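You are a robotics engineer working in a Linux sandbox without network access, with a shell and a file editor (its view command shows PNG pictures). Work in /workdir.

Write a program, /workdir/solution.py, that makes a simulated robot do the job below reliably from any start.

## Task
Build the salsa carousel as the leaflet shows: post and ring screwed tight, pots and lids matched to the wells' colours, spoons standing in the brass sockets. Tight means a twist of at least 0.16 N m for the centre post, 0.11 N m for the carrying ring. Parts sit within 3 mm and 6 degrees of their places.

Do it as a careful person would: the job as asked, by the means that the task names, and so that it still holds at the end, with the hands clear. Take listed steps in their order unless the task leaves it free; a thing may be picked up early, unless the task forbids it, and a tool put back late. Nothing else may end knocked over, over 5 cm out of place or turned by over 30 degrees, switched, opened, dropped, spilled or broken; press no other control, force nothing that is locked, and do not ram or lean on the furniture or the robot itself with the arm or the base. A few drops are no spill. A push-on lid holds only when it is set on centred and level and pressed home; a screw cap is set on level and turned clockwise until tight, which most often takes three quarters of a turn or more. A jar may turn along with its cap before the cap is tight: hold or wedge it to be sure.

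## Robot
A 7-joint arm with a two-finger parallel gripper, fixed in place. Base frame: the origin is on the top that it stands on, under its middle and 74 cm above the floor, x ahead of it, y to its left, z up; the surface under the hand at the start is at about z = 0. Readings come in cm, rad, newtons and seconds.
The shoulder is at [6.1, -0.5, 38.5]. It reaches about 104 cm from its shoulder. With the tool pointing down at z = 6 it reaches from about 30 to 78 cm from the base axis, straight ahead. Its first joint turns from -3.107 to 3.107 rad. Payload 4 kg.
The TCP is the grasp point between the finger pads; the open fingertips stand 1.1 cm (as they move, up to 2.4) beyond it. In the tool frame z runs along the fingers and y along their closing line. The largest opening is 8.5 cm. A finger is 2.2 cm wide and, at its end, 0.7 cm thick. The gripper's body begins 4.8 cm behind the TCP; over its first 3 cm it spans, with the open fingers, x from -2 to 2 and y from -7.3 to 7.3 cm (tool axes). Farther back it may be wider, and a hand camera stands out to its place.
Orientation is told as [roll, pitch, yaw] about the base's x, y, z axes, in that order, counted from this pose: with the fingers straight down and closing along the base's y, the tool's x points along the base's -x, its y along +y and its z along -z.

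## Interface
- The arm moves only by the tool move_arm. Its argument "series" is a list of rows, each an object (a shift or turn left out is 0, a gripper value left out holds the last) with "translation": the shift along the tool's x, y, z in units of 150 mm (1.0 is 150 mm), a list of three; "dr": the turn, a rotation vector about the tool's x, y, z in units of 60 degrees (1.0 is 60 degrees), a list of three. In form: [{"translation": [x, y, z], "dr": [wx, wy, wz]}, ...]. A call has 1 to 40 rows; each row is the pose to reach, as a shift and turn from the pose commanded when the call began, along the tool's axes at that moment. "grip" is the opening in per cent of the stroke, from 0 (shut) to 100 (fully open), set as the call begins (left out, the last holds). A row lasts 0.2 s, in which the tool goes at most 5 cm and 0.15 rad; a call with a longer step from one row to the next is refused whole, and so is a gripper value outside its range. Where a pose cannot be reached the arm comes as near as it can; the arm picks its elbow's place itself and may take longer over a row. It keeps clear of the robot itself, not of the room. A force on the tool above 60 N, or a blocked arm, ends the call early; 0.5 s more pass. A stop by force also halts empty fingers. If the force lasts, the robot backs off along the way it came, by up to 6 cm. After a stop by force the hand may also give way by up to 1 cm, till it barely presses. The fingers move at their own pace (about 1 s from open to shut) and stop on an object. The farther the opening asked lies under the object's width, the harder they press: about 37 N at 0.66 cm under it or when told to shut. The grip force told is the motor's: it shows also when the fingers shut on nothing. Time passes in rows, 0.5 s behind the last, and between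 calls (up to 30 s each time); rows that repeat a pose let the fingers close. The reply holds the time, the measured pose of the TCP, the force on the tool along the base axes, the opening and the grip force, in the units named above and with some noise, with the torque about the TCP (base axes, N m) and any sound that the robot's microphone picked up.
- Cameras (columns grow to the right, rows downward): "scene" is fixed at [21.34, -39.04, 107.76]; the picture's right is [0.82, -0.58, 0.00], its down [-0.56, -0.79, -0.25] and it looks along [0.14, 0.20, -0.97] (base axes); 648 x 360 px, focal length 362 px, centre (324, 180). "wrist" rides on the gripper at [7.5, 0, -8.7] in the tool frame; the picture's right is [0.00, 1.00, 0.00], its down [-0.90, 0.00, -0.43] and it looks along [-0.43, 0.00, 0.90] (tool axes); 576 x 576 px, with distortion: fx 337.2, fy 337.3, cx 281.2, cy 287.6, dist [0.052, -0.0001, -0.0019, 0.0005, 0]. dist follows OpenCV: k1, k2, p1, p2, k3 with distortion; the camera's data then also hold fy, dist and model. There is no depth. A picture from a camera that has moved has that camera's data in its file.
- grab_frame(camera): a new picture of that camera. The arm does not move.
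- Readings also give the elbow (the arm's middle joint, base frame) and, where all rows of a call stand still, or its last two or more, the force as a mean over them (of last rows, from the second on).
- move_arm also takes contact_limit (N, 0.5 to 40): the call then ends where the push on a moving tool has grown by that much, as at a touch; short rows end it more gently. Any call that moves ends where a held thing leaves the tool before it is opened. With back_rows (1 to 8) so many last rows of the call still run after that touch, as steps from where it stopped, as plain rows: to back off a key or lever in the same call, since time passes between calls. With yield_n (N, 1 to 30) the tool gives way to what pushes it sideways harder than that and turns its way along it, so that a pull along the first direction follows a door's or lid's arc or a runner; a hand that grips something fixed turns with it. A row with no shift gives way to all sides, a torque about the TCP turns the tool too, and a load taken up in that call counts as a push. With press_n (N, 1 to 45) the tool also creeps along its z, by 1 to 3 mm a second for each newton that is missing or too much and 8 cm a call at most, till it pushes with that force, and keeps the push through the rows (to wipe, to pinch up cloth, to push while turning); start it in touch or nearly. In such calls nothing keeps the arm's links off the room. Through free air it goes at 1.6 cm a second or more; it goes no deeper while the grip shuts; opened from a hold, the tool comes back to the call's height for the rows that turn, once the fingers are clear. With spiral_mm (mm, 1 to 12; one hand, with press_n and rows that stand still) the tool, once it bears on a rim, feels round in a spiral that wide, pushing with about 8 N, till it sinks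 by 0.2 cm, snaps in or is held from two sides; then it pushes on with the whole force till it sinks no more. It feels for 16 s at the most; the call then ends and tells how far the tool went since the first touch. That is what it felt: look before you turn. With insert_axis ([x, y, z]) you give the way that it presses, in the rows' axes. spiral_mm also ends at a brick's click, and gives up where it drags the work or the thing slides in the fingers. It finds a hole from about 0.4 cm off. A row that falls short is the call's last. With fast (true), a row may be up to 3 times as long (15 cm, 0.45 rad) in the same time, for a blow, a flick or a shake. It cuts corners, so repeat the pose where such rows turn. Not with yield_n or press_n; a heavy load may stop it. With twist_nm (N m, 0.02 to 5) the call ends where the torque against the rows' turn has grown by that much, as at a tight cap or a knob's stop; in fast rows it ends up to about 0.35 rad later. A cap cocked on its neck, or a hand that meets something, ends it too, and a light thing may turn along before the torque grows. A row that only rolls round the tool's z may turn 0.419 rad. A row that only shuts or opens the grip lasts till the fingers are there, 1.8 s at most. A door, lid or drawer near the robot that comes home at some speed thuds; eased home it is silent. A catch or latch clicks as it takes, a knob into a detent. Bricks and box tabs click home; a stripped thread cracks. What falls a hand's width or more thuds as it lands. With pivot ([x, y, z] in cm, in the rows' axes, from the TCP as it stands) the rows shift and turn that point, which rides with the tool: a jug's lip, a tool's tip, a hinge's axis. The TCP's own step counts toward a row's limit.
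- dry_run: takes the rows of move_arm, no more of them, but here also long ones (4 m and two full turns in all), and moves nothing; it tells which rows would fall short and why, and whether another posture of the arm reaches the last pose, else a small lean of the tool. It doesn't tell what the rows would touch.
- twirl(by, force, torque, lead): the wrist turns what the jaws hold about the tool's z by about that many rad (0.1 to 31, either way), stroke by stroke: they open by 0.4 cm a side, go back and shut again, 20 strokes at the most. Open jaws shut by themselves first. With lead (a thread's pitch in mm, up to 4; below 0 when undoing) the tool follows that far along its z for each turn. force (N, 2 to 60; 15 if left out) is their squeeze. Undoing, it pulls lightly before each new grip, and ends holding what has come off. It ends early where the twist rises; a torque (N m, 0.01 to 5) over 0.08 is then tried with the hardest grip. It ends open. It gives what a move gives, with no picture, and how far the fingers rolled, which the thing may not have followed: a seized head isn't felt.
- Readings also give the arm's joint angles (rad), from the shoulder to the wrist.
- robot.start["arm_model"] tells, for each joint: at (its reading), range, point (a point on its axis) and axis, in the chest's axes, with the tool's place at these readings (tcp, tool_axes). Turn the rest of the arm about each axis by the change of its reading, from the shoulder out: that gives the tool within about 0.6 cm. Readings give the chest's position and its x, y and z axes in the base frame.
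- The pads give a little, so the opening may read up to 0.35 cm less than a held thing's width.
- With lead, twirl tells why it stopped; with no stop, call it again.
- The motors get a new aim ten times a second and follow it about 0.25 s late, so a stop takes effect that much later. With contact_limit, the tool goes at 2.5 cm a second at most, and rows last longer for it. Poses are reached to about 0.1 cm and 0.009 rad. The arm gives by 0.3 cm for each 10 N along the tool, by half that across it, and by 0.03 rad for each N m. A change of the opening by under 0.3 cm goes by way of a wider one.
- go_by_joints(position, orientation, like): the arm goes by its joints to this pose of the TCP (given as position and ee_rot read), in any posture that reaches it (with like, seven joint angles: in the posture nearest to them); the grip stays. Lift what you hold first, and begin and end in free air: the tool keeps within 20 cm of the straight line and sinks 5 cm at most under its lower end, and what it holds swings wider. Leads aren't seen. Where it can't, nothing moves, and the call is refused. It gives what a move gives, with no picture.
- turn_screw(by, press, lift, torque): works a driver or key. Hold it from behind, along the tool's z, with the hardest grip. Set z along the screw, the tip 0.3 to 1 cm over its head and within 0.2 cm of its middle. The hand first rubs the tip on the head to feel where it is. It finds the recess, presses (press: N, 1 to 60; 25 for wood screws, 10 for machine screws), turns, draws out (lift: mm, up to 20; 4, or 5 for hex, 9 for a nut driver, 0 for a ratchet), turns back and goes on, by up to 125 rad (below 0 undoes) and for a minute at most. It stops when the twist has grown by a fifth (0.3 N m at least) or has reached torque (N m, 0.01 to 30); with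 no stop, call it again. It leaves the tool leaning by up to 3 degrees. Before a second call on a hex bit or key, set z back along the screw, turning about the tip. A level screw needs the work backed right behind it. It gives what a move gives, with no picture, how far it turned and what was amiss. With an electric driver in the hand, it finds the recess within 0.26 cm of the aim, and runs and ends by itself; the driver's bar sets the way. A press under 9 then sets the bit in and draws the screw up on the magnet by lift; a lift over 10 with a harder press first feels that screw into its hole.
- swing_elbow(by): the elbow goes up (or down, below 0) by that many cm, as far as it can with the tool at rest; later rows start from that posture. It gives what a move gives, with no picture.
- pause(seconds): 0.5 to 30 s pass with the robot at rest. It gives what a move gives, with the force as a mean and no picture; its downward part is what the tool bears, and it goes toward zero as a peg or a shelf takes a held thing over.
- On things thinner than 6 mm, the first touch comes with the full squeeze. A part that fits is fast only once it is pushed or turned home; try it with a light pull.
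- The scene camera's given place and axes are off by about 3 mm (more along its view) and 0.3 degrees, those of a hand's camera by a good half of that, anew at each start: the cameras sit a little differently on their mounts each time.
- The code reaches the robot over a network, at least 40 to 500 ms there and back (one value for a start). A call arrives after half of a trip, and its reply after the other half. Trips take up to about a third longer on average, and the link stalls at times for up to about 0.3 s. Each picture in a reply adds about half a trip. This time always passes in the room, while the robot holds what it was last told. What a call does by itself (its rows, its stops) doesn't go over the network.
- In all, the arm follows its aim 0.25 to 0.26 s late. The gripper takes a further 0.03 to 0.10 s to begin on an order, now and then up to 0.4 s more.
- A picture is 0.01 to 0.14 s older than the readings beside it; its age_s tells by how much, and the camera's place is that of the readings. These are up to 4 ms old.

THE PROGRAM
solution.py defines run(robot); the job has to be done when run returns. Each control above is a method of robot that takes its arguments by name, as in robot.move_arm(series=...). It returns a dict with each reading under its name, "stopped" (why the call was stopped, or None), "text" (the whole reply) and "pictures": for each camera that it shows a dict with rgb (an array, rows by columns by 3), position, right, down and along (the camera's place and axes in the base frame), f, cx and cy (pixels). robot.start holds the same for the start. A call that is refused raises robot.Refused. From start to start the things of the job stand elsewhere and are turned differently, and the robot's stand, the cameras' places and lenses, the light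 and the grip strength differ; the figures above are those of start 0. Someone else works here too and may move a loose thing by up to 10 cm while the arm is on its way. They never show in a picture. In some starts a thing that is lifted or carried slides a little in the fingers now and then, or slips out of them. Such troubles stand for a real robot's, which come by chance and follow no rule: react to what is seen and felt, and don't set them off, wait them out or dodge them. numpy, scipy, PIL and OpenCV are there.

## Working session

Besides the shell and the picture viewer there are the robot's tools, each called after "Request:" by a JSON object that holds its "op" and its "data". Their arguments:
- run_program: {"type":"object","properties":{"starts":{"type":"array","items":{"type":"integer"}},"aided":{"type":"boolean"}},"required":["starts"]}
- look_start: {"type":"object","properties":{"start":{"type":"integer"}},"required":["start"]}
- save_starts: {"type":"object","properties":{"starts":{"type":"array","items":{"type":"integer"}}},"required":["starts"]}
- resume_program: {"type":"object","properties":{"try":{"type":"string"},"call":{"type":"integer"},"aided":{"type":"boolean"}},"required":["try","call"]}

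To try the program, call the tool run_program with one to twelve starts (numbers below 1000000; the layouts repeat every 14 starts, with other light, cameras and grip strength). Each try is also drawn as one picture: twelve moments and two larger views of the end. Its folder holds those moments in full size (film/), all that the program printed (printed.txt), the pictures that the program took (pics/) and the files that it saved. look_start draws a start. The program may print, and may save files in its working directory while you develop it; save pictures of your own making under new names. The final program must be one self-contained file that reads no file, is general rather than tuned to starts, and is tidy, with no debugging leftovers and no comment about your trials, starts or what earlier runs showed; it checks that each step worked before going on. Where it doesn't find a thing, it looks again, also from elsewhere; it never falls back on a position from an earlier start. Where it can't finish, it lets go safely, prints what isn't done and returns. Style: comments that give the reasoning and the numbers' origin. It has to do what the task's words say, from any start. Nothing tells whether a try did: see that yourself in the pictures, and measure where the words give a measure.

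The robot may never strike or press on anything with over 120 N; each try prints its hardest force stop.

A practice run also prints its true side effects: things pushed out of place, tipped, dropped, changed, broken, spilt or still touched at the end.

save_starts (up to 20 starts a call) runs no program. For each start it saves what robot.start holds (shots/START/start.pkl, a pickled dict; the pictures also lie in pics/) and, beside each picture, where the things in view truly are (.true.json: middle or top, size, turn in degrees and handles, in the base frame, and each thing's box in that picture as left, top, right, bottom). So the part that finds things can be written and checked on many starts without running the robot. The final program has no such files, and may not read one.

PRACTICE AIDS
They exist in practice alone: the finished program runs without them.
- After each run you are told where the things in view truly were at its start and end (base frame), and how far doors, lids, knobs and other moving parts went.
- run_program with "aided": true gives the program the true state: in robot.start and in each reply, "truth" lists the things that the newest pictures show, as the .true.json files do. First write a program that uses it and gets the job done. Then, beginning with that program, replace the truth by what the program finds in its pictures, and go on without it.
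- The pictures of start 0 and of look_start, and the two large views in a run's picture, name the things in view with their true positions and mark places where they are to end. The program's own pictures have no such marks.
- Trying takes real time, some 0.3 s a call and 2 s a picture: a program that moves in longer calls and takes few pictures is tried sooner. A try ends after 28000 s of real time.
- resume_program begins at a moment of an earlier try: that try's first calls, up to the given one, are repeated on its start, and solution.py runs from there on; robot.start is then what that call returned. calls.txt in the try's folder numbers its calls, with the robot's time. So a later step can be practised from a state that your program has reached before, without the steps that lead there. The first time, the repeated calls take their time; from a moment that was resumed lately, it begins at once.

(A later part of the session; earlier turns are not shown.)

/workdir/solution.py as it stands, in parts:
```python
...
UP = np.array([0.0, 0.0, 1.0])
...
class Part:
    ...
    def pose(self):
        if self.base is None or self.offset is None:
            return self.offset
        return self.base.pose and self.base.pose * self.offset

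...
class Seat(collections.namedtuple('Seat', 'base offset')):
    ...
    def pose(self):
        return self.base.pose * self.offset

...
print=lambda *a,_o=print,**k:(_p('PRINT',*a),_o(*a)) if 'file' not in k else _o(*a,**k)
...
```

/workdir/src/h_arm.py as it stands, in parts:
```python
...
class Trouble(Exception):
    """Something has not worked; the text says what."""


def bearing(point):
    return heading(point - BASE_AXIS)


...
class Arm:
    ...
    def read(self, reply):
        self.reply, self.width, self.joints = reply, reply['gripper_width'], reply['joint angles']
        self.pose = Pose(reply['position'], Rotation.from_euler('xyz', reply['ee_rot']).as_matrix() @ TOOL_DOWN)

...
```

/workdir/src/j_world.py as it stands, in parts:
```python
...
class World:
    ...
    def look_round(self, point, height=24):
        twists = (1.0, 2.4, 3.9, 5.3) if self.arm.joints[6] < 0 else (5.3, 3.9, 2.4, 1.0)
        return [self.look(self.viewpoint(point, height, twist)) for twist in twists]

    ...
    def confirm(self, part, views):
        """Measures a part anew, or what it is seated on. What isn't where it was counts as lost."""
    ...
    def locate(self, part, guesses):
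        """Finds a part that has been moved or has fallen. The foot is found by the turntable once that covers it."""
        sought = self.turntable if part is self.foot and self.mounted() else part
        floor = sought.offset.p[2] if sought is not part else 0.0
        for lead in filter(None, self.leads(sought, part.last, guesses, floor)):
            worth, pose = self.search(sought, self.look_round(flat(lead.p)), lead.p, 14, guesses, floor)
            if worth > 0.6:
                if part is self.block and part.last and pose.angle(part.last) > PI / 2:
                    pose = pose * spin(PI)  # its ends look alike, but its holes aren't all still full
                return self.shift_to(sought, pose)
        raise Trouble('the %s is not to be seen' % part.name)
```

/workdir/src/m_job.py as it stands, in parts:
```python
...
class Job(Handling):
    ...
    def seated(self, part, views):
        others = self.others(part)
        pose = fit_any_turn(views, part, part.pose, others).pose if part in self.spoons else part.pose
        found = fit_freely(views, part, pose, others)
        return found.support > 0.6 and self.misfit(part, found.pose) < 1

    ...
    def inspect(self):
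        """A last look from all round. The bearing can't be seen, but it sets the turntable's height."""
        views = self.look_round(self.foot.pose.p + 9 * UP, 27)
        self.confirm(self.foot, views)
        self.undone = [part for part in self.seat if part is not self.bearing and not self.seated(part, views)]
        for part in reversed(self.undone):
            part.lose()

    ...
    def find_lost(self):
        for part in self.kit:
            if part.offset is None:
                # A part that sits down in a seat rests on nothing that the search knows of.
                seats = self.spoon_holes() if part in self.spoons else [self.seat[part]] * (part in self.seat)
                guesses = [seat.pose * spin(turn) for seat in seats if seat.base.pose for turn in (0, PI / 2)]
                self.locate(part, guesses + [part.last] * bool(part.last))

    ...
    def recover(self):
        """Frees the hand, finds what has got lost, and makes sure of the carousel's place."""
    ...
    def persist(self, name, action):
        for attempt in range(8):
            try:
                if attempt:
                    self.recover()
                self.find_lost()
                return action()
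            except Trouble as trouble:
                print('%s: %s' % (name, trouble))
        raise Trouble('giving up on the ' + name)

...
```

```bash
cd /workdir; cat dev/moves.py; python dev/moves.py runs/017_start6; python dev/moves.py runs/017_start2; grep -n "swing\|go_by" runs/017_start*/log.txt | cut -c1-260 | head; n=$(grep -n "green lid is not" runs/017_start6/log.txt | head -1 | cut -d: -f1); sed -n "$((n-12)),$((n+60))p" runs/017_start6/log.txt | cut -c1-200
```

```text
import sys,pickle,numpy as np
# things whose true place changed between two looks while the hand was far from them
for run in sys.argv[1:]:
    V=pickle.load(open(f'/workdir/runs/{run}/views.pkl','rb')); known=[]; out=[]
    for n,p,o in V:
        for t in o.get('truth') or []:
            c=np.array(t['centre'])
            same=[k for k in known if k[0]==t['name']]
            if any(np.linalg.norm(k[1]-c)<0.6 for k in same): continue
            known.append((t['name'],c))
            limit={'salsa pot':3,'pot lid':3,'salsa spoon':3}.get(t['name'],1)
            if len(same)>=limit and t['foot_top_z'][0]<0.7 and 'position' in o and np.linalg.norm(c-o['position'])>1: out.append((n,t['name'],t['centre'],t['tilt']))
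    print(run,len(V),out)
runs/017_start2/log.txt:760:  c 565 swing 0 {'by': 4.8} [37.18,26.49,24.18] [-0.0,0.0,1.76] F [0.1,0.4,0.6] T 0.0 w 1.79 j [0.4,-0.2,0.8,-1.9] t 1058.6  
runs/017_start2/log.txt:797:  c 596 swing 0 {'by': 3.0} [32.41,29.05,29.87] [0.0,0.0,-0.1] F [0.1,0.0,0.8] T 0.02 w 2.77 j [-0.4,0.1,1.0,2.1] t 1150.8  
runs/017_start2/log.txt:825:  c 622 swing 0 {'by': 2.8} [39.31,29.29,24.03] [0.0,-0.0,-3.12] F [0.1,-1.1,-0.7] T 0.03 w 2.83 j [0.4,-0.2,0.9,-0.5] t 1229.2  
runs/017_start2/log.txt:933:  c 714 swing 0 {'by': 2.9} [39.67,26.78,28.75] [0.01,0.2,-0.15] F [0.0,-0.8,-0.7] T 0.01 w 4.8 j [-0.2,-0.0,1.2,2.4] t 1561.0  
runs/017_start2/log.txt:961:  c 740 swing 0 {'by': 3.5} [39.26,29.09,24.02] [0.0,0.0,-3.13] F [0.3,0.0,-0.3] T 0.0 w 4.8 j [0.4,-0.3,0.9,-0.5] t 1655.6  
runs/017_start2/log.txt:1002:  c 774 swing 0 {'by': 2.8} [39.73,26.82,28.68] [0.0,0.2,-0.15] F [-0.8,-0.5,0.1] T -0.01 w 5.88 j [-0.3,0.0,1.2,2.3] t 1784.1  
runs/017_start2/log.txt:1030:  c 800 swing 0 {'by': 2.8} [37.69,28.19,23.95] [-0.0,0.0,-3.12] F [0.7,0.6,-0.1] T -0.02 w 5.88 j [0.4,-0.3,0.9,-0.5] t 1874.8  
runs/017_start2/log.txt:1169:  c 920 swing 0 {'by': 3.0} [37.25,26.53,24.29] [0.0,0.0,1.76] F [-0.9,-0.4,0.2] T -0.05 w 7.87 j [0.4,-0.2,0.8,-1.8] t 2275.7  
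runs/017_start2/log.txt:1206:  c 951 swing 0 {'by': 2.8} [32.48,28.19,30.02] [0.0,0.0,-0.12] F [-0.5,-0.2,0.3] T -0.02 w 8.46 j [-0.5,0.2,1.0,2.0] t 2367.5  
runs/017_start2/log.txt:1238:  c 980 swing 0 {'by': 5.8} [37.25,26.5,24.17] [-0.0,-0.0,1.76] F [0.0,0.4,0.5] T 0.0 w 8.46 j [0.4,-0.2,0.8,-1.9] t 2461.3  
  c 373 look
  confirm turntable  0.91/1678  [30.56,23.54,2.8] err [-0.04,0.04,0.03] yaw 0.5 tilt 0.0/0  
  seated red lid True 0.94/401 misfit 0.31 off [0.01,0.08,0.05] [24.58,25.19,8.2] err [-0.12,0.09,0.01] tilt 0.0/0  
TAKE green lid
  c 374 move_ 1 {'grip': 41.8} [24.48,25.65,23.85] [-0.0,0.0,1.93] F [-0.3,-0.1,-0.1] T -0.04 w 3.56 j [0.2,-0.1,0.7,-2.1] t 673.4  
  c 375 move_ 16  [46.45,22.53,14.7] [-0.0,-0.1,-2.62] F [-0.3,-0.4,0.5] T -0.05 w 3.56 j [-0.1,0.1,0.8,-0.1] t 677.4  
  c 376 move_ 2  [46.47,22.39,11.07] [-0.0,-0.1,-2.62] F [0.3,0.4,0.5] T 0.03 w 3.56 j [-0.1,0.1,0.7,-0.1] t 678.6  
  c 377 look
  confirm green lid  0.94/104  [45.76,22.14,0.0] err [-0.04,0.04,0.01] tilt 0.0/0  
  c 378 move_ 2  [46.17,22.39,7.69] [-0.0,-0.1,-2.62] F [0.6,0.3,-0.9] T -0.01 w 3.56 j [-0.1,0.2,0.7,-0.1] t 680.2  
  c 379 move_ 2 {'contact_limit': 4} [45.73,22.08,4.22] [0.0,-0.1,-2.62] F [0.8,0.0,-0.1] T 0.04 w 3.56 j [-0.1,0.2,0.6,-0.1] t 682.4  
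  c 380 look
  !! confirm Trouble('the green lid is not where it was') 0.22/81
PRINT green lid: the green lid is not where it was
RECOVER 
  c 381 move_ 1 {'grip': 53.6} [45.73,22.11,4.24] [0.0,-0.1,-2.62] F [0.1,-0.1,0.1] T -0.01 w 4.55 j [-0.1,0.2,0.6,-0.1] t 684.0  
  c 382 move_ 3  [46.2,22.48,10.26] [0.0,-0.1,-2.62] F [-0.1,0.3,0.4] T -0.02 w 4.55 j [-0.1,0.1,0.7,-0.1] t 685.4  
LOCATE green lid
  c 383 move_ 2  [46.17,22.52,14.86] [-0.0,-0.1,-2.62] F [1.4,-0.5,0.3] T 0.04 w 4.55 j [-0.1,0.1,0.8,-0.1] t 686.7  
  c 384 move_ 20  [45.72,19.52,23.93] [-0.0,-0.0,1.51] F [1.6,-0.3,-0.5] T -0.02 w 4.55 j [0.5,-0.3,0.9,-1.8] t 691.5  
  c 385 look
  c 386 move_ 13  [48.3,21.64,23.85] [0.0,0.0,2.91] F [0.1,0.0,-0.6] T -0.03 w 4.55 j [0.1,-0.1,0.9,-0.6] t 695.5  
  c 387 look
  c 388 move_ 15  [46.26,24.67,23.9] [-0.0,-0.0,-1.77] F [0.3,0.5,0.1] T 0.02 w 4.55 j [-0.3,0.2,0.9,0.6] t 699.9  
  c 389 look
  c 390 move_ 13  [43.24,22.99,23.84] [0.0,-0.0,-0.38] F [0.1,-1.3,0.6] T 0.0 w 4.55 j [-0.7,0.5,0.9,1.8] t 703.8  
  c 391 look
  search green lid  0.92/341 0.93/341 0.92/341 (24 fits) worth 0.92 at [42.53,17.46,1.71] tilt 0    
  locate green lid    [42.53,17.46,0.0] err [-0.07,0.06,0.01] tilt 0.0/0  
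  c 392 move_ 5  [28.16,24.86,23.92] [-0.0,-0.0,-0.52] F [0.3,-0.4,-0.3] T 0.01 w 4.55 j [-0.7,0.4,0.8,1.4] t 717.7  
  c 393 look
  confirm turntable  0.95/449  [30.56,23.53,2.8] err [-0.04,0.03,0.03] yaw 0.5 tilt 0.0/0  
TAKE green lid
  c 394 move_ 1 {'grip': 41.8} [28.2,24.86,23.92] [-0.0,-0.0,-0.52] F [-0.4,-0.2,-0.0] T 0.02 w 3.51 j [-0.7,0.4,0.8,1.4] t 720.0  
  c 395 move_ 13  [35.95,22.18,24.1] [-0.05,-0.02,-1.92] F [-0.8,0.1,-0.3] T 0.02 w 3.51 j [-0.4,0.2,0.8,0.4] t 723.4  
  c 396 move_ 13  [43.18,17.27,15.01] [0.0,-0.1,2.96] F [-0.1,0.1,-0.5] T 0.02 w 3.51 j [0.0,-0.1,0.7,-0.5] t 726.7  
  c 397 move_ 2  [43.22,17.33,11.22] [0.0,-0.1,2.96] F [0.1,0.7,0.2] T 0.0 w 3.51 j [0.0,-0.1,0.6,-0.5] t 727.9  
  c 398 look
  confirm green lid  0.96/104  [42.53,17.47,0.0] err [-0.07,0.07,0.01] tilt 0.0/0  
  c 399 move_ 2  [42.76,17.36,7.49] [-0.0,-0.1,2.96] F [-0.1,0.9,-0.6] T 0.04 w 3.57 j [0.0,-0.1,0.5,-0.5] t 729.6  
  c 400 move_ 2 {'contact_limit': 4} [42.6,17.51,4.09] [-0.0,-0.1,2.96] F [-0.4,-0.2,1.2] T -0.03 w 3.54 j [-0.0,-0.1,0.4,-0.4] t 731.9  
  c 401 look
  confirm green lid  0.87/77  [42.57,17.49,0.0] err [-0.03,0.09,0.01] tilt 0.0/0  
  c 402 move_ 1  [42.6,17.48,4.23] [-0.0,-0.1,2.96] F [0.2,-0.2,0.4] T 0.01 w 3.55 j [-0.0,-0.1,0.4,-0.4] t 733.4  
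  c 403 move_ 1 {'grip': 0.0} [42.61,17.58,4.22] [-0.0,-0.1,2.95] F [-0.2,0.0,0.3] T -0.02 w 1.72 j [0.0,-0.1,0.4,-0.4] t 734.7  
LIFT green lid
  c 404 move_ 1  [42.62,17.66,4.98] [-0.0,-0.1,2.95] F [0.7,0.7,-0.3] T -0.04 w 1.72 j [0.0,-0.1,0.4,-0.5] t 735.7  
SET_IN green lid
  c 405 move_ 3  [42.61,17.64,10.99] [-0.0,-0.1,2.95] F [-0.5,-0.7,-1.9] T -0.02 w 1.72 j [0.0,-0.1,0.6,-0.5] t 737.5  
  c 406 move_ 12  [32.24,17.5,16.45] [0.0,-0.1,1.82] F [-0.7,-0.2,-0.1] T 0.0 w 1.72 j [0.3,-0.5,0.4,-1.3] t 740.6  
  c 407 look
  measure_held green lid False 0.98/60  [32.22,17.5,12.3] err [0.03,-0.01,0.11] tilt 0.1/0 hand [0.44,0.03,4.16][-0.098,-0.0,-0.995] 
  confirm turntable  0.92/359  [30.57,23.55,2.8] err [-0.03,0.05,0.03] yaw 0.5 tilt 0.0/0  
  c 408 move_ 2 {'contact_limit': 5} [32.12,17.57,13.59] [0.0,-0.1,1.83] F [0.8,-0.3,-0.6] T -0.01 w 1.72 j [0.2,-0.6,0.3,-1.2] t 743.2  
  c 409 move_ 5 {'contact_limit': 5} [32.22,17.56,12.44] [0.0,-0.1,1.83] F [-0.1,-0.4,0.8] T -0.05 w 1.72 j [0.1,-0.6,0.3,-1.2] t 745.0 STOP row 5: the force on the tool changed by as much as was aske
LET_GO green lid
  c 410 move_ 1 {'grip': 32.0} [32.23,17.61,12.44] [0.0,-0.1,1.83] F [-0.0,0.0,-0.0] T -0.01 w 2.74 j [0.1,-0.6,0.3,-1.2] t 746.7  
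  c 411 move_ 3  [32.39,17.01,18.41] [0.0,-0.1,1.82] F [-0.4,0.4,0.2] T -0.01 w 2.74 j [0.3,-0.5,0.5,-1.3] t 748.0  
VERIFY green lid
  c 412 look
  confirm turntable  0.90/414  [30.6,23.54,2.8] err [-0.0,0.04,0.03] yaw -0.5 tilt 0.0/0  
  seated green lid True 0.90/105 misfit 0.44 off [0.03,-0.06,0.11] [32.15,17.54,8.2] err [-0.05,-0.06,0.01] tilt 0.0/0  
TAKE spoon 1
  c 413 move_ 1 {'grip': 30.6} [32.39,17.0,18.36] [0.0,-0.1,1.82] F [-0.0,0.2,-0.1] T -0.01 w 2.63 j [0.3,-0.5,0.5,-1.3] t 750.3  
  c 414 move_ 14  [49.93,38.43,18.19] [-0.0,-0.25,-2.97] F [-0.2,-0.5,0.3] T -0.01 w 2.63 j [-0.0,-0.1,1.4,-0.5] t 754.1  
  c 415 look
  confirm spoon 1  0.84/128 0.88/66 0.53/81 (10 fits)  [48.34,38.07,0.6] err [0.04,0.07,0.0] yaw -0.5 tilt 0.0/0  
  c 416 move_ 1 {'grip': 30.6} [49.94,38.42,18.19] [-0.0,-0.25,-2.97] F [0.1,0.1,0.2] T 0.02 w 2.63 j [-0.0,-0.1,1.4,-0.5] t 756.1  
  c 417 move_ 15  [48.29,38.13,18.23] [0.0,-0.0,-1.4] F [-0.2,-0.5,0.0] T 0.0 w 2.63 j [-0.3,0.3,1.0,0.8] t 760.1  
  c 418 move_ 15  [46.58,37.92,18.22] [-0.0,-0.25,0.17] F [-0.3,0.5,-0.6] T 0.0 w 2.63 j [-0.6,0.8,0.8,1.8] t 763.8  
  c 419 look
  confirm spoon 1  0.88/171 0.92/67 0.63/81 (10 fits)  [48.3,38.04,0.6] err [-0.0,0.04,0.0] yaw 0.7 tilt 0.0/0  
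  c 420 move_ 2  [47.36,37.88,14.88] [-0.0,-0.25,0.19] F [0.2,0.0,-0.1] T 0.01 w 2.63 j [-0.5,0.9,0.7,1.8] t 766.1  Traceback (most recent call last):
  File "/workdir/dev/moves.py", line 4, in <module>
    V=pickle.load(open(f'/workdir/runs/{run}/views.pkl','rb')); known=[]; out=[]
                  ~~~~^^^^^^^^^^^^^^^^^^^^^^^^^^^^^^^^^^^^^^^
FileNotFoundError: [Errno 2] No such file or directory: '/workdir/runs/runs/017_start6/views.pkl'
Traceback (most recent call last):
  File "/workdir/dev/moves.py", line 4, in <module>
    V=pickle.load(open(f'/workdir/runs/{run}/views.pkl','rb')); known=[]; out=[]
                  ~~~~^^^^^^^^^^^^^^^^^^^^^^^^^^^^^^^^^^^^^^^
FileNotFoundError: [Errno 2] No such file or directory: '/workdir/runs/runs/017_start2/views.pkl'
```

```bash
cd /workdir; python - <<'E'
import re
def sub(f,a,b):
    s=open(f).read(); assert s.count(a)==1,(f,a,s.count(a)); open(f,'w').write(s.replace(a,b))
sub('src/m_job.py','''        """A last look from all round. The bearing can't be seen, but it sets the turntable's height."""
        views = self.look_round(self.foot.pose.p + 9 * UP, 27)
        self.confirm(self.foot, views)
        self.undone = [part for part in self.seat if part is not self.bearing and not self.seated(part, views)]
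''','''        """A last look from all round. The bearing and the pots are covered now, but they set their covers' places."""
        views = self.look_round(self.foot.pose.p + 9 * UP, 27)
        self.confirm(self.foot, views)
        self.undone = [part for part in self.seat
                       if part not in [self.bearing] + self.pots and not self.seated(part, views)]
''')
sub('src/h_arm.py','''    """Something has not worked; the text says what."""
''','''    """Something has not worked; the text says what."""


class Missing(Trouble):
    """A thing has been looked for in vain all over the table."""
''')
sub('src/j_world.py',"raise Trouble('the %s is not to be seen' % part.name)","raise Missing('the %s is not to be seen' % part.name)")
sub('src/m_job.py','''        for attempt in range(8):
            try:
                if attempt:
                    self.recover()
                self.find_lost()
                return action()
            except Trouble as trouble:
                print('%s: %s' % (name, trouble))
''','''        setbacks = 0
        while setbacks < 10:
            try:
                if setbacks:
                    self.recover()
                self.find_lost()
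                return action()
            except Trouble as trouble:
                print('%s: %s' % (name, trouble))
                setbacks += 5 if isinstance(trouble, Missing) else 1
''')
E
cat dev/mk.sh; dev/mk.sh; python -c "import ast;ast.parse(open('solution.py').read())"; python dev/moves.py 017_start6 017_start2
```

```text
#!/bin/bash
# dev build: core + harness (+ optional experiment file); "final" builds the core alone
cd /workdir/src
if [ "$1" = final ]; then cat [a-y]_*.py > ../solution.py; else cat [a-z]_*.py $1 > ../solution.py; fi
python -m py_compile ../solution.py && wc -l ../solution.py
1849 ../solution.py
017_start6 96 [('11_survey_', 'taco shell', [-17.0, 22.5, 3.1], 0), ('380_take_greenlid', 'pot lid', [42.6, 17.4, 1.7], 0)]
017_start2 287 [('57_take_turntable', 'taco shell', [-17.0, 22.5, 3.1], 0), ('60_take_turntable', 'taco shell', [-25.0, 22.5, 3.1], 0), ('583_locate_yellowpot', 'taco shell', [-25.0, 39.5, 3.1], 0)]
```

Request:
{"op": "run_program", "data": {"starts": [14,15,16,18,19,20,22,23,24,25,26,27], "aided": true}}

```text
start 14: the program ran to its end; ended at 803 s after 479 calls; force stops 0; side effects: none; picture: runs/018_start14/film.png
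truly, at the start (base frame, cm): carousel foot middle [36.0, -5.9, 3.9], turned -35.0 degrees; bearing ring middle [42.1, 13.7, 0.5], turned 63.0 degrees; turntable middle [24.0, 18.0, 1.9], turned -42.0 degrees; salsa pot middle [39.2, -31.3, 2.6], turned 49.0 degrees; pot lid middle [56.7, -33.5, 1.7], turned 63.0 degrees; salsa spoon middle [61.5, -8.2, 6.0], turned -19.0 degrees; salsa pot middle [49.7, -40.4, 2.6], turned 15.0 degrees; pot lid middle [51.9, -12.6, 1.7], turned 27.0 degrees; salsa spoon middle [67.1, -10.1, 6.0], turned -19.0 degrees; salsa pot middle [46.3, -21.2, 2.6], turned 41.0 degrees; pot lid middle [59.9, -18.5, 1.7], turned 50.0 degrees; salsa spoon middle [72.8, -12.1, 6.0], turned -19.0 degrees; centre post middle [45.9, 6.9, 4.8], turned 49.0 degrees; carrying ring middle [52.4, 1.5, 2.7], turned -74.0 degrees; salsa carousel leaflet middle [55.4, 22.6, 13.3], turned -45.0 degrees; spoon block middle [67.1, -10.1, 1.5], turned -19.0 degrees
truly, at the end (base frame, cm): turntable middle [36.0, -5.8, 4.7], turned -89.0 degrees; salsa pot middle [32.8, -0.5, 6.2], turned -175.0 degrees; pot lid middle [32.8, -0.5, 9.9], turned -161.0 degrees; salsa spoon middle [39.9, -12.1, 9.6], turned 30.0 degrees; salsa pot middle [33.0, -11.3, 6.2], turned -74.0 degrees; pot lid middle [33.0, -11.2, 9.9], turned -47.0 degrees; salsa spoon middle [28.7, -6.0, 9.6], turned -90.0 degrees; salsa pot middle [42.2, -5.7, 6.2], turned 72.0 degrees; pot lid middle [42.2, -5.7, 9.9], turned 66.0 degrees; salsa spoon middle [39.7, 0.6, 9.6], turned 151.0 degrees; centre post middle [36.0, -5.8, 11.3], turned 134.0 degrees; carrying ring middle [36.0, -5.8, 17.7], turned 99.0 degrees; salsa carousel leaflet middle [55.4, 22.6, 13.3], turned -45.0 degrees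; spoon block middle [67.2, -10.2, 1.5], turned -19.0 degrees
The carousel is built.
calls 479 pics 71 real 1432 cpu 54

start 15: the program ran to its end; ended at 929 s after 547 calls; force stops 0; side effects: none; picture: runs/018_start15/film.png
truly, at the start (base frame, cm): carousel foot middle [29.5, 24.9, 3.9], turned -1.0 degrees; bearing ring middle [20.2, 39.5, 0.5], turned 80.0 degrees; turntable middle [4.2, 32.6, 1.9], turned 6.0 degrees; salsa pot middle [55.6, 18.6, 2.6], turned 74.0 degrees; pot lid middle [64.8, 29.2, 1.7], turned 92.0 degrees; salsa spoon middle [45.1, 36.8, 6.0], turned 3.0 degrees; salsa pot middle [66.1, 16.0, 2.6], turned 88.0 degrees; pot lid middle [44.6, 29.1, 1.7], turned 98.0 degrees; salsa spoon middle [51.1, 37.1, 6.0], turned 3.0 degrees; salsa pot middle [44.6, 19.0, 2.6], turned 53.0 degrees; pot lid middle [56.3, 28.4, 1.7], turned 80.0 degrees; salsa spoon middle [57.0, 37.5, 6.0], turned 3.0 degrees; centre post middle [30.1, 41.4, 4.8], turned 66.0 degrees; carrying ring middle [38.1, 42.4, 2.7], turned 5.0 degrees; salsa carousel leaflet middle [32.5, 55.6, 13.3], turned 2.0 degrees; spoon block middle [51.1, 37.1, 1.5], turned 3.0 degrees
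truly, at the end (base frame, cm): turntable middle [29.5, 24.9, 4.7], turned -26.0 degrees; salsa pot middle [23.4, 24.4, 6.2], turned -133.0 degrees; pot lid middle [23.4, 24.3, 9.9], turned -144.0 degrees; salsa spoon middle [25.3, 31.0, 9.6], turned -146.0 degrees; salsa pot middle [32.9, 19.8, 6.2], turned 47.0 degrees; pot lid middle [33.0, 19.8, 9.9], turned 87.0 degrees; salsa spoon middle [26.2, 18.2, 9.6], turned -26.0 degrees; salsa pot middle [32.2, 30.4, 6.2], turned 89.0 degrees; pot lid middle [32.1, 30.4, 9.9], turned 110.0 degrees; salsa spoon middle [36.9, 25.4, 9.6], turned 93.0 degrees; centre post middle [29.5, 24.9, 11.3], turned 180.0 degrees; carrying ring middle [29.5, 24.9, 17.7], turned -22.0 degrees; salsa carousel leaflet middle [32.5, 55.6, 13.3], turned 2.0 degrees; spoon block middle [51.0, 37.1, 1.5], turned 3.0 degrees
turntable: the turntable is not where it was
turntable: it slipped out of the fingers
The carousel is built.
calls 547 pics 92 real 1781 cpu 235

start 16: the program ran to its end; ended at 809 s after 505 calls; force stops 0; side effects: none; picture: runs/018_start16/film.png
truly, at the start (base frame, cm): carousel foot middle [31.6, 23.9, 3.9], turned -6.0 degrees; bearing ring middle [19.7, 40.9, 0.5], turned 88.0 degrees; turntable middle [4.3, 30.2, 1.9], turned -8.0 degrees; salsa pot middle [49.9, 9.3, 2.6], turned 93.0 degrees; pot lid middle [68.7, 28.6, 1.7], turned 118.0 degrees; salsa spoon middle [47.7, 37.8, 6.0], turned 8.0 degrees; salsa pot middle [61.5, 10.4, 2.6], turned 69.0 degrees; pot lid middle [45.9, 28.0, 1.7], turned 93.0 degrees; salsa spoon middle [53.6, 38.6, 6.0], turned 8.0 degrees; salsa pot middle [35.1, 7.3, 2.6], turned 117.0 degrees; pot lid middle [46.3, 19.3, 1.7], turned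 81.0 degrees; salsa spoon middle [59.6, 39.5, 6.0], turned 8.0 degrees; centre post middle [28.6, 39.4, 4.8], turned 117.0 degrees; carrying ring middle [40.9, 39.9, 2.7], turned 1.0 degrees
truly, at the end (base frame, cm): turntable middle [31.7, 23.9, 4.7], turned -30.0 degrees; salsa pot middle [25.6, 23.8, 6.2], turned -118.0 degrees; pot lid middle [25.6, 23.8, 9.9], turned 8.0 degrees; salsa spoon middle [28.0, 30.3, 9.6], turned -151.0 degrees; salsa pot middle [34.8, 18.6, 6.2], turned -6.0 degrees; pot lid middle [34.7, 18.6, 9.9], turned 17.0 degrees; salsa spoon middle [28.1, 17.5, 9.6], turned -30.0 degrees; salsa pot middle [34.9, 29.2, 6.2], turned 163.0 degrees; pot lid middle [34.9, 29.2, 9.9], turned 111.0 degrees; salsa spoon middle [39.1, 24.0, 9.6], turned 91.0 degrees; centre post middle [31.7, 23.9, 11.3], turned -146.0 degrees; carrying ring middle [31.7, 23.9, 17.7], turned -23.0 degrees; salsa carousel leaflet middle [34.6, 55.5, 13.3], turned 1.0 degrees; spoon block middle [53.6, 38.5, 1.5], turned 8.0 degrees
The carousel is built.
calls 505 pics 74 real 1528 cpu 55

start 18: the program ran to its end; ended at 796 s after 503 calls; force stops 0; side effects: none; picture: runs/018_start18/film.png
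truly, at the start (base frame, cm): carousel foot middle [30.2, 26.6, 3.9], turned 17.0 degrees; bearing ring middle [19.1, 41.1, 0.5], turned 83.0 degrees; turntable middle [4.9, 27.8, 1.9], turned 2.0 degrees; salsa pot middle [55.5, 18.3, 2.6], turned 61.0 degrees; pot lid middle [65.5, 35.0, 1.7], turned 70.0 degrees; salsa spoon middle [45.8, 38.1, 6.0], turned 8.0 degrees; salsa pot middle [65.4, 21.0, 2.6], turned 95.0 degrees; pot lid middle [46.0, 27.9, 1.7], turned 83.0 degrees; salsa spoon middle [51.8, 39.0, 6.0], turned 8.0 degrees; salsa pot middle [45.6, 19.2, 2.6], turned 76.0 degrees; pot lid middle [54.3, 30.7, 1.7], turned 87.0 degrees; salsa spoon middle [57.7, 39.9, 6.0], turned 8.0 degrees; centre post middle [29.6, 41.6, 4.8], turned 97.0 degrees; carrying ring middle [37.0, 40.7, 2.7], turned -7.0 degrees; salsa carousel leaflet middle [28.8, 56.3, 13.3], turned 2.0 degrees; spoon block middle [51.8, 39.0, 1.5], turned 8.0 degrees
truly, at the end (base frame, cm): turntable middle [30.2, 26.5, 4.7], turned -45.0 degrees; salsa pot middle [24.3, 28.1, 6.2], turned -148.0 degrees; pot lid middle [24.4, 28.2, 9.9], turned -60.0 degrees; salsa spoon middle [28.3, 33.7, 9.6], turned -164.0 degrees; salsa pot middle [31.8, 20.6, 6.2], turned 18.0 degrees; pot lid middle [31.8, 20.7, 9.9], turned -22.0 degrees; salsa spoon middle [25.0, 21.2, 9.6], turned -45.0 degrees; salsa pot middle [34.5, 30.8, 6.2], turned 92.0 degrees; pot lid middle [34.5, 30.9, 9.9], turned 151.0 degrees; salsa spoon middle [37.3, 24.7, 9.6], turned 75.0 degrees; centre post middle [30.2, 26.6, 11.3], turned -150.0 degrees; carrying ring middle [30.2, 26.6, 17.7], turned -21.0 degrees; salsa carousel leaflet middle [28.8, 56.3, 13.3], turned 2.0 degrees; spoon block middle [51.6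, 39.2, 1.5], turned 8.0 degrees
The carousel is built.
calls 503 pics 74 real 1490 cpu 58

start 19: the program ran to its end; ended at 824 s after 508 calls; force stops 0; side effects: none; picture: runs/018_start19/film.png
truly, at the start (base frame, cm): carousel foot middle [29.0, 24.6, 3.9], turned 3.0 degrees; bearing ring middle [19.5, 41.3, 0.5], turned 85.0 degrees; turntable middle [4.2, 29.6, 1.9], turned 7.0 degrees; salsa pot middle [50.8, 6.9, 2.6], turned 99.0 degrees; pot lid middle [68.9, 29.4, 1.7], turned 79.0 degrees; salsa spoon middle [52.2, 38.0, 6.0], turned 17.0 degrees; salsa pot middle [54.4, 20.5, 2.6], turned 104.0 degrees; pot lid middle [42.6, 23.2, 1.7], turned 88.0 degrees; salsa spoon middle [58.0, 39.7, 6.0], turned 17.0 degrees; salsa pot middle [36.7, 10.0, 2.6], turned 80.0 degrees; pot lid middle [52.1, 29.6, 1.7], turned 109.0 degrees; salsa spoon middle [63.7, 41.4, 6.0], turned 17.0 degrees; centre post middle [26.2, 38.2, 4.8], turned 59.0 degrees; carrying ring middle [45.8, 37.8, 2.7], turned -21.0 degrees; salsa carousel leaflet middle [23.7, 55.7, 13.3], turned 0.0 degrees
truly, at the end (base frame, cm): turntable middle [29.0, 24.6, 4.7], turned -46.0 degrees; salsa pot middle [22.9, 26.2, 6.2], turned -112.0 degrees; pot lid middle [22.9, 26.3, 9.9], turned -27.0 degrees; salsa spoon middle [27.1, 31.7, 9.6], turned -165.0 degrees; salsa pot middle [30.5, 18.5, 6.2], turned -2.0 degrees; pot lid middle [30.5, 18.6, 9.9], turned -3.0 degrees; salsa spoon middle [23.6, 19.4, 9.6], turned -46.0 degrees; salsa pot middle [33.3, 28.9, 6.2], turned 109.0 degrees; pot lid middle [33.3, 28.9, 9.9], turned 122.0 degrees; salsa spoon middle [36.0, 22.6, 9.6], turned 75.0 degrees; centre post middle [29.0, 24.6, 11.3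], turned 157.0 degrees; carrying ring middle [29.0, 24.6, 17.7], turned -25.0 degrees; salsa carousel leaflet middle [23.7, 55.7, 13.3], turned 0.0 degrees
The carousel is built.
calls 508 pics 78 real 1500 cpu 53

start 20: the program ran to its end; ended at 769 s after 499 calls; force stops 0; side effects: none; picture: runs/018_start20/film.png
truly, at the start (base frame, cm): carousel foot middle [30.5, 23.6, 3.9], turned 3.0 degrees; bearing ring middle [19.6, 37.5, 0.5], turned 112.0 degrees; turntable middle [3.0, 28.2, 1.9], turned 0.0 degrees; salsa pot middle [55.2, 14.1, 2.6], turned 65.0 degrees; pot lid middle [68.3, 31.6, 1.7], turned 88.0 degrees; salsa spoon middle [48.3, 38.1, 6.0], turned 10.0 degrees; salsa pot middle [65.5, 20.5, 2.6], turned 74.0 degrees; pot lid middle [45.8, 22.1, 1.7], turned 93.0 degrees; salsa spoon middle [54.2, 39.1, 6.0], turned 10.0 degrees; pot lid middle [55.4, 27.5, 1.7], turned 90.0 degrees; salsa spoon middle [60.1, 40.1, 6.0], turned 10.0 degrees; centre post middle [18.2, 26.9, 4.8], turned 85.0 degrees; carrying ring middle [39.3, 36.2, 2.7], turned -27.0 degrees
truly, at the end (base frame, cm): turntable middle [30.5, 23.5, 4.7], turned -44.0 degrees; salsa pot middle [24.5, 25.1, 6.2], turned -159.0 degrees; pot lid middle [24.5, 25.2, 9.9], turned -17.0 degrees; salsa spoon middle [28.5, 30.7, 9.6], turned -164.0 degrees; salsa pot middle [32.1, 17.5, 6.2], turned -16.0 degrees; pot lid middle [32.1, 17.6, 9.9], turned -12.0 degrees; salsa spoon middle [25.3, 18.2, 9.6], turned -44.0 degrees; salsa pot middle [34.9, 27.9, 6.2], turned 45.0 degrees; pot lid middle [34.8, 27.9, 9.9], turned 105.0 degrees; salsa spoon middle [37.6, 21.7, 9.6], turned 75.0 degrees; centre post middle [30.6, 23.5, 11.3],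 turned -176.0 degrees; carrying ring middle [30.6, 23.5, 17.7], turned -22.0 degrees; salsa carousel leaflet middle [39.6, 55.4, 13.3], turned -1.0 degrees; spoon block middle [54.2, 39.0, 1.5], turned 10.0 degrees
The carousel is built.
calls 499 pics 82 real 1440 cpu 61

start 22: the program ran to its end; ended at 949 s after 539 calls; force stops 0; side effects: none; picture: runs/018_start22/film.png
truly, at the start (base frame, cm): carousel foot middle [29.4, 23.8, 3.9], turned 3.0 degrees; bearing ring middle [19.0, 38.6, 0.5], turned 103.0 degrees; turntable middle [2.3, 32.0, 1.9], turned 5.0 degrees; salsa pot middle [54.2, 14.5, 2.6], turned 107.0 degrees; pot lid middle [64.0, 37.9, 1.7], turned 103.0 degrees; salsa spoon middle [40.9, 36.9, 6.0], turned 6.0 degrees; salsa pot middle [64.0, 17.9, 2.6], turned 103.0 degrees; pot lid middle [45.9, 27.0, 1.7], turned 99.0 degrees; salsa spoon middle [46.9, 37.6, 6.0], turned 6.0 degrees; salsa pot middle [41.9, 8.8, 2.6], turned 110.0 degrees; pot lid middle [58.9, 27.8, 1.7], turned 104.0 degrees; salsa spoon middle [52.8, 38.3, 6.0], turned 6.0 degrees; centre post middle [27.8, 41.8, 4.8], turned 92.0 degrees; carrying ring middle [33.2, 37.6, 2.7], turned -2.0 degrees
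truly, at the end (base frame, cm): turntable middle [29.4, 23.7, 4.7], turned -47.0 degrees; salsa pot middle [23.5, 25.5, 6.2], turned -120.0 degrees; pot lid middle [23.4, 25.4, 9.9], turned -18.0 degrees; salsa spoon middle [27.8, 30.9, 9.6], turned -165.0 degrees; salsa pot middle [30.7, 17.7, 6.2], turned 12.0 degrees; pot lid middle [30.7, 17.8, 9.9], turned 6.0 degrees; salsa spoon middle [24.0, 18.6, 9.6], turned -48.0 degrees; salsa pot middle [34.0, 27.9, 6.2], turned 154.0 degrees; pot lid middle [34.0, 27.8, 9.9], turned 118.0 degrees; salsa spoon middle [36.4, 21.5, 9.6], turned 73.0 degrees; centre post middle [29.4, 23.7, 11.3], turned -141.0 degrees; carrying ring middle [29.4, 23.7, 17.7], turned -23.0 degrees; spoon block middle [46.9, 37.6, 1.5], turned 7.0 degrees; salsa carousel leaflet middle [29.4, 55.8, 13.3], turned 1.0 degrees
The carousel is built.
calls 539 pics 82 real 1704 cpu 67

start 23: the program ran to its end; ended at 1092 s after 544 calls; force stops 0; side effects: none; picture: runs/018_start23/film.png
truly, at the start (base frame, cm): carousel foot middle [29.5, 24.7, 3.9], turned -6.0 degrees; bearing ring middle [21.5, 38.8, 0.5], turned 99.0 degrees; turntable middle [4.9, 33.0, 1.9], turned 5.0 degrees; salsa pot middle [53.1, 21.4, 2.6], turned 82.0 degrees; pot lid middle [66.9, 27.9, 1.7], turned 62.0 degrees; salsa spoon middle [50.8, 39.0, 6.0], turned 6.0 degrees; salsa pot middle [62.8, 11.6, 2.6], turned 123.0 degrees; pot lid middle [44.8, 22.3, 1.7], turned 99.0 degrees; salsa spoon middle [56.8, 39.6, 6.0], turned 6.0 degrees; salsa pot middle [34.2, 8.5, 2.6], turned 79.0 degrees; pot lid middle [49.1, 31.0, 1.7], turned 84.0 degrees; salsa spoon middle [62.7, 40.3, 6.0], turned 6.0 degrees; centre post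 middle [33.5, 42.9, 4.8], turned 99.0 degrees; carrying ring middle [42.1, 39.1, 2.7], turned -35.0 degrees; salsa carousel leaflet middle [32.5, 56.1, 13.3], turned -1.0 degrees; spoon block middle [56.8, 39.6, 1.5], turned 6.0 degrees
truly, at the end (base frame, cm): turntable middle [29.6, 24.7, 4.7], turned -46.0 degrees; salsa pot middle [23.5, 26.4, 6.2], turned -144.0 degrees; pot lid middle [23.6, 26.3, 9.9], turned -146.0 degrees; salsa spoon middle [27.8, 31.9, 9.6], turned -166.0 degrees; salsa pot middle [31.0, 18.8, 6.2], turned 32.0 degrees; pot lid middle [30.9, 18.8, 9.9], turned -6.0 degrees; salsa spoon middle [24.2, 19.5, 9.6], turned -46.0 degrees; salsa pot middle [34.0, 28.9, 6.2], turned 123.0 degrees; pot lid middle [33.9, 28.8, 9.9], turned 179.0 degrees; salsa spoon middle [36.6, 22.6, 9.6], turned 75.0 degrees; centre post middle [29.5, 24.7, 11.3], turned -118.0 degrees; carrying ring middle [29.5, 24.7, 17.7], turned -24.0 degrees; salsa carousel leaflet middle [32.5, 56.1, 13.3], turned -1.0 degrees; spoon block middle [56.8, 39.8, 1.5], turned 6.0 degrees
bearing ring: it is not in its seat
red lid: it slipped out of the fingers
The carousel is built.
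calls 544 pics 95 real 1881 cpu 90

start 24: the program ran to its end; ended at 870 s after 508 calls; force stops 0; side effects: none; picture: runs/018_start24/film.png
truly, at the start (base frame, cm): carousel foot middle [32.1, 27.4, 3.9], turned -3.0 degrees; bearing ring middle [20.3, 41.6, 0.5], turned 90.0 degrees; turntable middle [2.6, 31.2, 1.9], turned -18.0 degrees; salsa pot middle [46.7, 8.5, 2.6], turned 100.0 degrees; pot lid middle [68.1, 33.4, 1.7], turned 123.0 degrees; salsa spoon middle [47.6, 40.2, 6.0], turned 9.0 degrees; salsa pot middle [58.5, 18.1, 2.6], turned 82.0 degrees; pot lid middle [45.3, 31.8, 1.7], turned 84.0 degrees; salsa spoon middle [53.5, 41.2, 6.0], turned 9.0 degrees; salsa pot middle [49.6, 20.8, 2.6], turned 74.0 degrees; pot lid middle [54.5, 32.2, 1.7], turned 91.0 degrees; salsa spoon middle [59.4, 42.1, 6.0], turned 9.0 degrees; centre post middle [18.4, 34.0, 4.8], turned 77.0 degrees; carrying ring middle [39.3, 39.9, 2.7], turned -5.0 degrees; spoon block middle [53.5, 41.2, 1.5], turned 9.0 degrees; salsa carousel leaflet middle [31.0, 55.7, 13.3], turned 1.0 degrees
truly, at the end (base frame, cm): turntable middle [32.1, 27.3, 4.7], turned -31.0 degrees; salsa pot middle [25.8, 27.3, 6.2], turned -95.0 degrees; pot lid middle [25.8, 27.2, 9.9], turned 17.0 degrees; salsa spoon middle [28.5, 33.8, 9.6], turned -150.0 degrees; salsa pot middle [35.1, 21.8, 6.2], turned 7.0 degrees; pot lid middle [35.1, 21.9, 9.9], turned 39.0 degrees; salsa spoon middle [28.3, 20.9, 9.6], turned -31.0 degrees; salsa pot middle [35.1, 32.6, 6.2], turned 89.0 degrees; pot lid middle [35.1, 32.5, 9.9], turned 120.0 degrees; salsa spoon middle [39.4, 27.2, 9.6], turned 90.0 degrees; centre post middle [32.1, 27.3, 11.3], turned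 160.0 degrees; carrying ring middle [32.1, 27.3, 17.7], turned -25.0 degrees; salsa carousel leaflet middle [31.0, 55.7, 13.3], turned 1.0 degrees; spoon block middle [53.4, 41.3, 1.5], turned 9.0 degrees
The carousel is built.
calls 508 pics 74 real 1527 cpu 57

start 25: the program ran to its end; ended at 745 s after 476 calls; force stops 0; side effects: none; picture: runs/018_start25/film.png
truly, at the start (base frame, cm): carousel foot middle [29.2, 25.2, 3.9], turned 20.0 degrees; bearing ring middle [19.9, 41.5, 0.5], turned 90.0 degrees; turntable middle [4.1, 33.2, 1.9], turned 6.0 degrees; salsa pot middle [54.9, 15.6, 2.6], turned 70.0 degrees; pot lid middle [68.4, 31.4, 1.7], turned 87.0 degrees; salsa spoon middle [52.8, 38.9, 6.0], turned 9.0 degrees; salsa pot middle [63.6, 17.1, 2.6], turned 95.0 degrees; pot lid middle [45.7, 29.5, 1.7], turned 89.0 degrees; salsa spoon middle [58.7, 39.8, 6.0], turned 9.0 degrees; salsa pot middle [45.2, 19.5, 2.6], turned 92.0 degrees; pot lid middle [58.4, 31.5, 1.7], turned 103.0 degrees; salsa spoon middle [64.6, 40.8, 6.0], turned 9.0 degrees; centre post middle [29.9, 40.2, 4.8], turned 56.0 degrees; carrying ring middle [43.7, 37.8, 2.7], turned 15.0 degrees; salsa carousel leaflet middle [29.0, 55.6, 13.3], turned -1.0 degrees; spoon block middle [58.7, 39.8, 1.5], turned 9.0 degrees
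truly, at the end (base frame, cm): turntable middle [29.2, 25.3, 4.7], turned -46.0 degrees; salsa pot middle [23.2, 27.1, 6.2], turned -144.0 degrees; pot lid middle [23.3, 27.1, 9.9], turned -19.0 degrees; salsa spoon middle [27.4, 32.6, 9.6], turned -166.0 degrees; salsa pot middle [30.7, 19.4, 6.2], turned 3.0 degrees; pot lid middle [30.7, 19.5, 9.9], turned -2.0 degrees; salsa spoon middle [23.9, 20.2, 9.6], turned -46.0 degrees; salsa pot middle [33.7, 29.7, 6.2], turned 120.0 degrees; pot lid middle [33.6, 29.7, 9.9], turned -168.0 degrees; salsa spoon middle [36.2, 23.2, 9.6], turned 75.0 degrees; centre post middle [29.2, 25.3, 11.3], turned 152.0 degrees; carrying ring middle [29.2, 25.3, 17.7], turned -23.0 degrees; salsa carousel leaflet middle [29.0, 55.6, 13.3], turned -1.0 degrees
The carousel is built.
calls 476 pics 74 real 1409 cpu 57

start 26: the program ran to its end; ended at 787 s after 497 calls; force stops 0; side effects: none; picture: runs/018_start26/film.png
truly, at the start (base frame, cm): carousel foot middle [29.7, 26.2, 3.9], turned -25.0 degrees; bearing ring middle [20.7, 41.8, 0.5], turned 90.0 degrees; turntable middle [5.8, 32.2, 1.9], turned 0.0 degrees; salsa pot middle [53.0, 16.0, 2.6], turned 77.0 degrees; pot lid middle [63.1, 21.2, 1.7], turned 93.0 degrees; salsa spoon middle [49.9, 37.9, 6.0], turned 0.0 degrees; salsa pot middle [63.3, 8.4, 2.6], turned 108.0 degrees; pot lid middle [45.3, 31.1, 1.7], turned 88.0 degrees; salsa spoon middle [55.9, 37.9, 6.0], turned 0.0 degrees; salsa pot middle [35.1, 7.4, 2.6], turned 107.0 degrees; pot lid middle [53.4, 29.0, 1.7], turned 84.0 degrees; salsa spoon middle [61.9, 38.0, 6.0], turned 0.0 degrees; centre post middle [27.5, 40.8, 4.8], turned 88.0 degrees; carrying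 ring middle [35.5, 40.1, 2.7], turned -3.0 degrees
truly, at the end (base frame, cm): turntable middle [29.7, 26.1, 4.7], turned -31.0 degrees; salsa pot middle [23.5, 26.2, 6.2], turned -133.0 degrees; pot lid middle [23.6, 26.2, 9.9], turned -103.0 degrees; salsa spoon middle [26.2, 32.6, 9.6], turned -150.0 degrees; salsa pot middle [32.8, 20.8, 6.2], turned 18.0 degrees; pot lid middle [32.7, 20.9, 9.9], turned 87.0 degrees; salsa spoon middle [26.0, 19.8, 9.6], turned -30.0 degrees; salsa pot middle [32.8, 31.4, 6.2], turned 152.0 degrees; pot lid middle [32.8, 31.5, 9.9], turned 116.0 degrees; salsa spoon middle [37.1, 26.0, 9.6], turned 90.0 degrees; centre post middle [29.7, 26.2, 11.3], turned -160.0 degrees; carrying ring middle [29.7, 26.2, 17.7], turned 155.0 degrees; salsa carousel leaflet middle [30.9, 56.2, 13.3], turned 1.0 degrees; spoon block middle [55.8, 38.0, 1.5], turned 0.0 degrees
yellow lid: the yellow lid is not where it was
The carousel is built.
calls 497 pics 77 real 1482 cpu 71

start 27: the program ran to its end; ended at 844 s after 545 calls; force stops 0; side effects: none; picture: runs/018_start27/film.png
truly, at the start (base frame, cm): carousel foot middle [27.9, 27.9, 3.9], turned -5.0 degrees; bearing ring middle [21.0, 41.9, 0.5], turned 93.0 degrees; turntable middle [3.1, 29.3, 1.9], turned -6.0 degrees; salsa pot middle [46.6, 11.3, 2.6], turned 102.0 degrees; pot lid middle [68.1, 30.6, 1.7], turned 109.0 degrees; salsa spoon middle [48.7, 36.2, 6.0], turned 13.0 degrees; salsa pot middle [62.7, 20.6, 2.6], turned 125.0 degrees; pot lid middle [41.7, 26.0, 1.7], turned 91.0 degrees; salsa spoon middle [54.5, 37.6, 6.0], turned 13.0 degrees; salsa pot middle [37.7, 9.5, 2.6], turned 70.0 degrees; pot lid middle [52.4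, 21.9, 1.7], turned 123.0 degrees; salsa spoon middle [60.4, 38.9, 6.0], turned 13.0 degrees; centre post middle [28.3, 42.0, 4.8], turned 89.0 degrees; carrying ring middle [33.8, 42.8, 2.7], turned -11.0 degrees; spoon block middle [54.5, 37.6, 1.5], turned 13.0 degrees
truly, at the end (base frame, cm): turntable middle [27.8, 28.0, 4.7], turned -46.0 degrees; salsa pot middle [21.8, 29.6, 6.2], turned -109.0 degrees; pot lid middle [21.8, 29.7, 9.9], turned 2.0 degrees; salsa spoon middle [26.1, 35.2, 9.6], turned -165.0 degrees; salsa pot middle [29.4, 22.0, 6.2], turned 29.0 degrees; pot lid middle [29.3, 21.9, 9.9], turned 15.0 degrees; salsa spoon middle [22.6, 22.8, 9.6], turned -46.0 degrees; salsa pot middle [32.3, 32.2, 6.2], turned 98.0 degrees; pot lid middle [32.2, 32.3, 9.9], turned 138.0 degrees; salsa spoon middle [34.9, 26.0, 9.6], turned 74.0 degrees; centre post middle [27.8, 28.0, 11.3], turned -124.0 degrees; carrying ring middle [27.8, 28.0, 17.7], turned 174.0 degrees; salsa carousel leaflet middle [24.5, 56.6, 13.3], turned 0.0 degrees; spoon block middle [54.5, 37.7, 1.5], turned 13.0 degrees
green pot: it slipped out of the fingers
The carousel is built.
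calls 545 pics 81 real 1563 cpu 74
```

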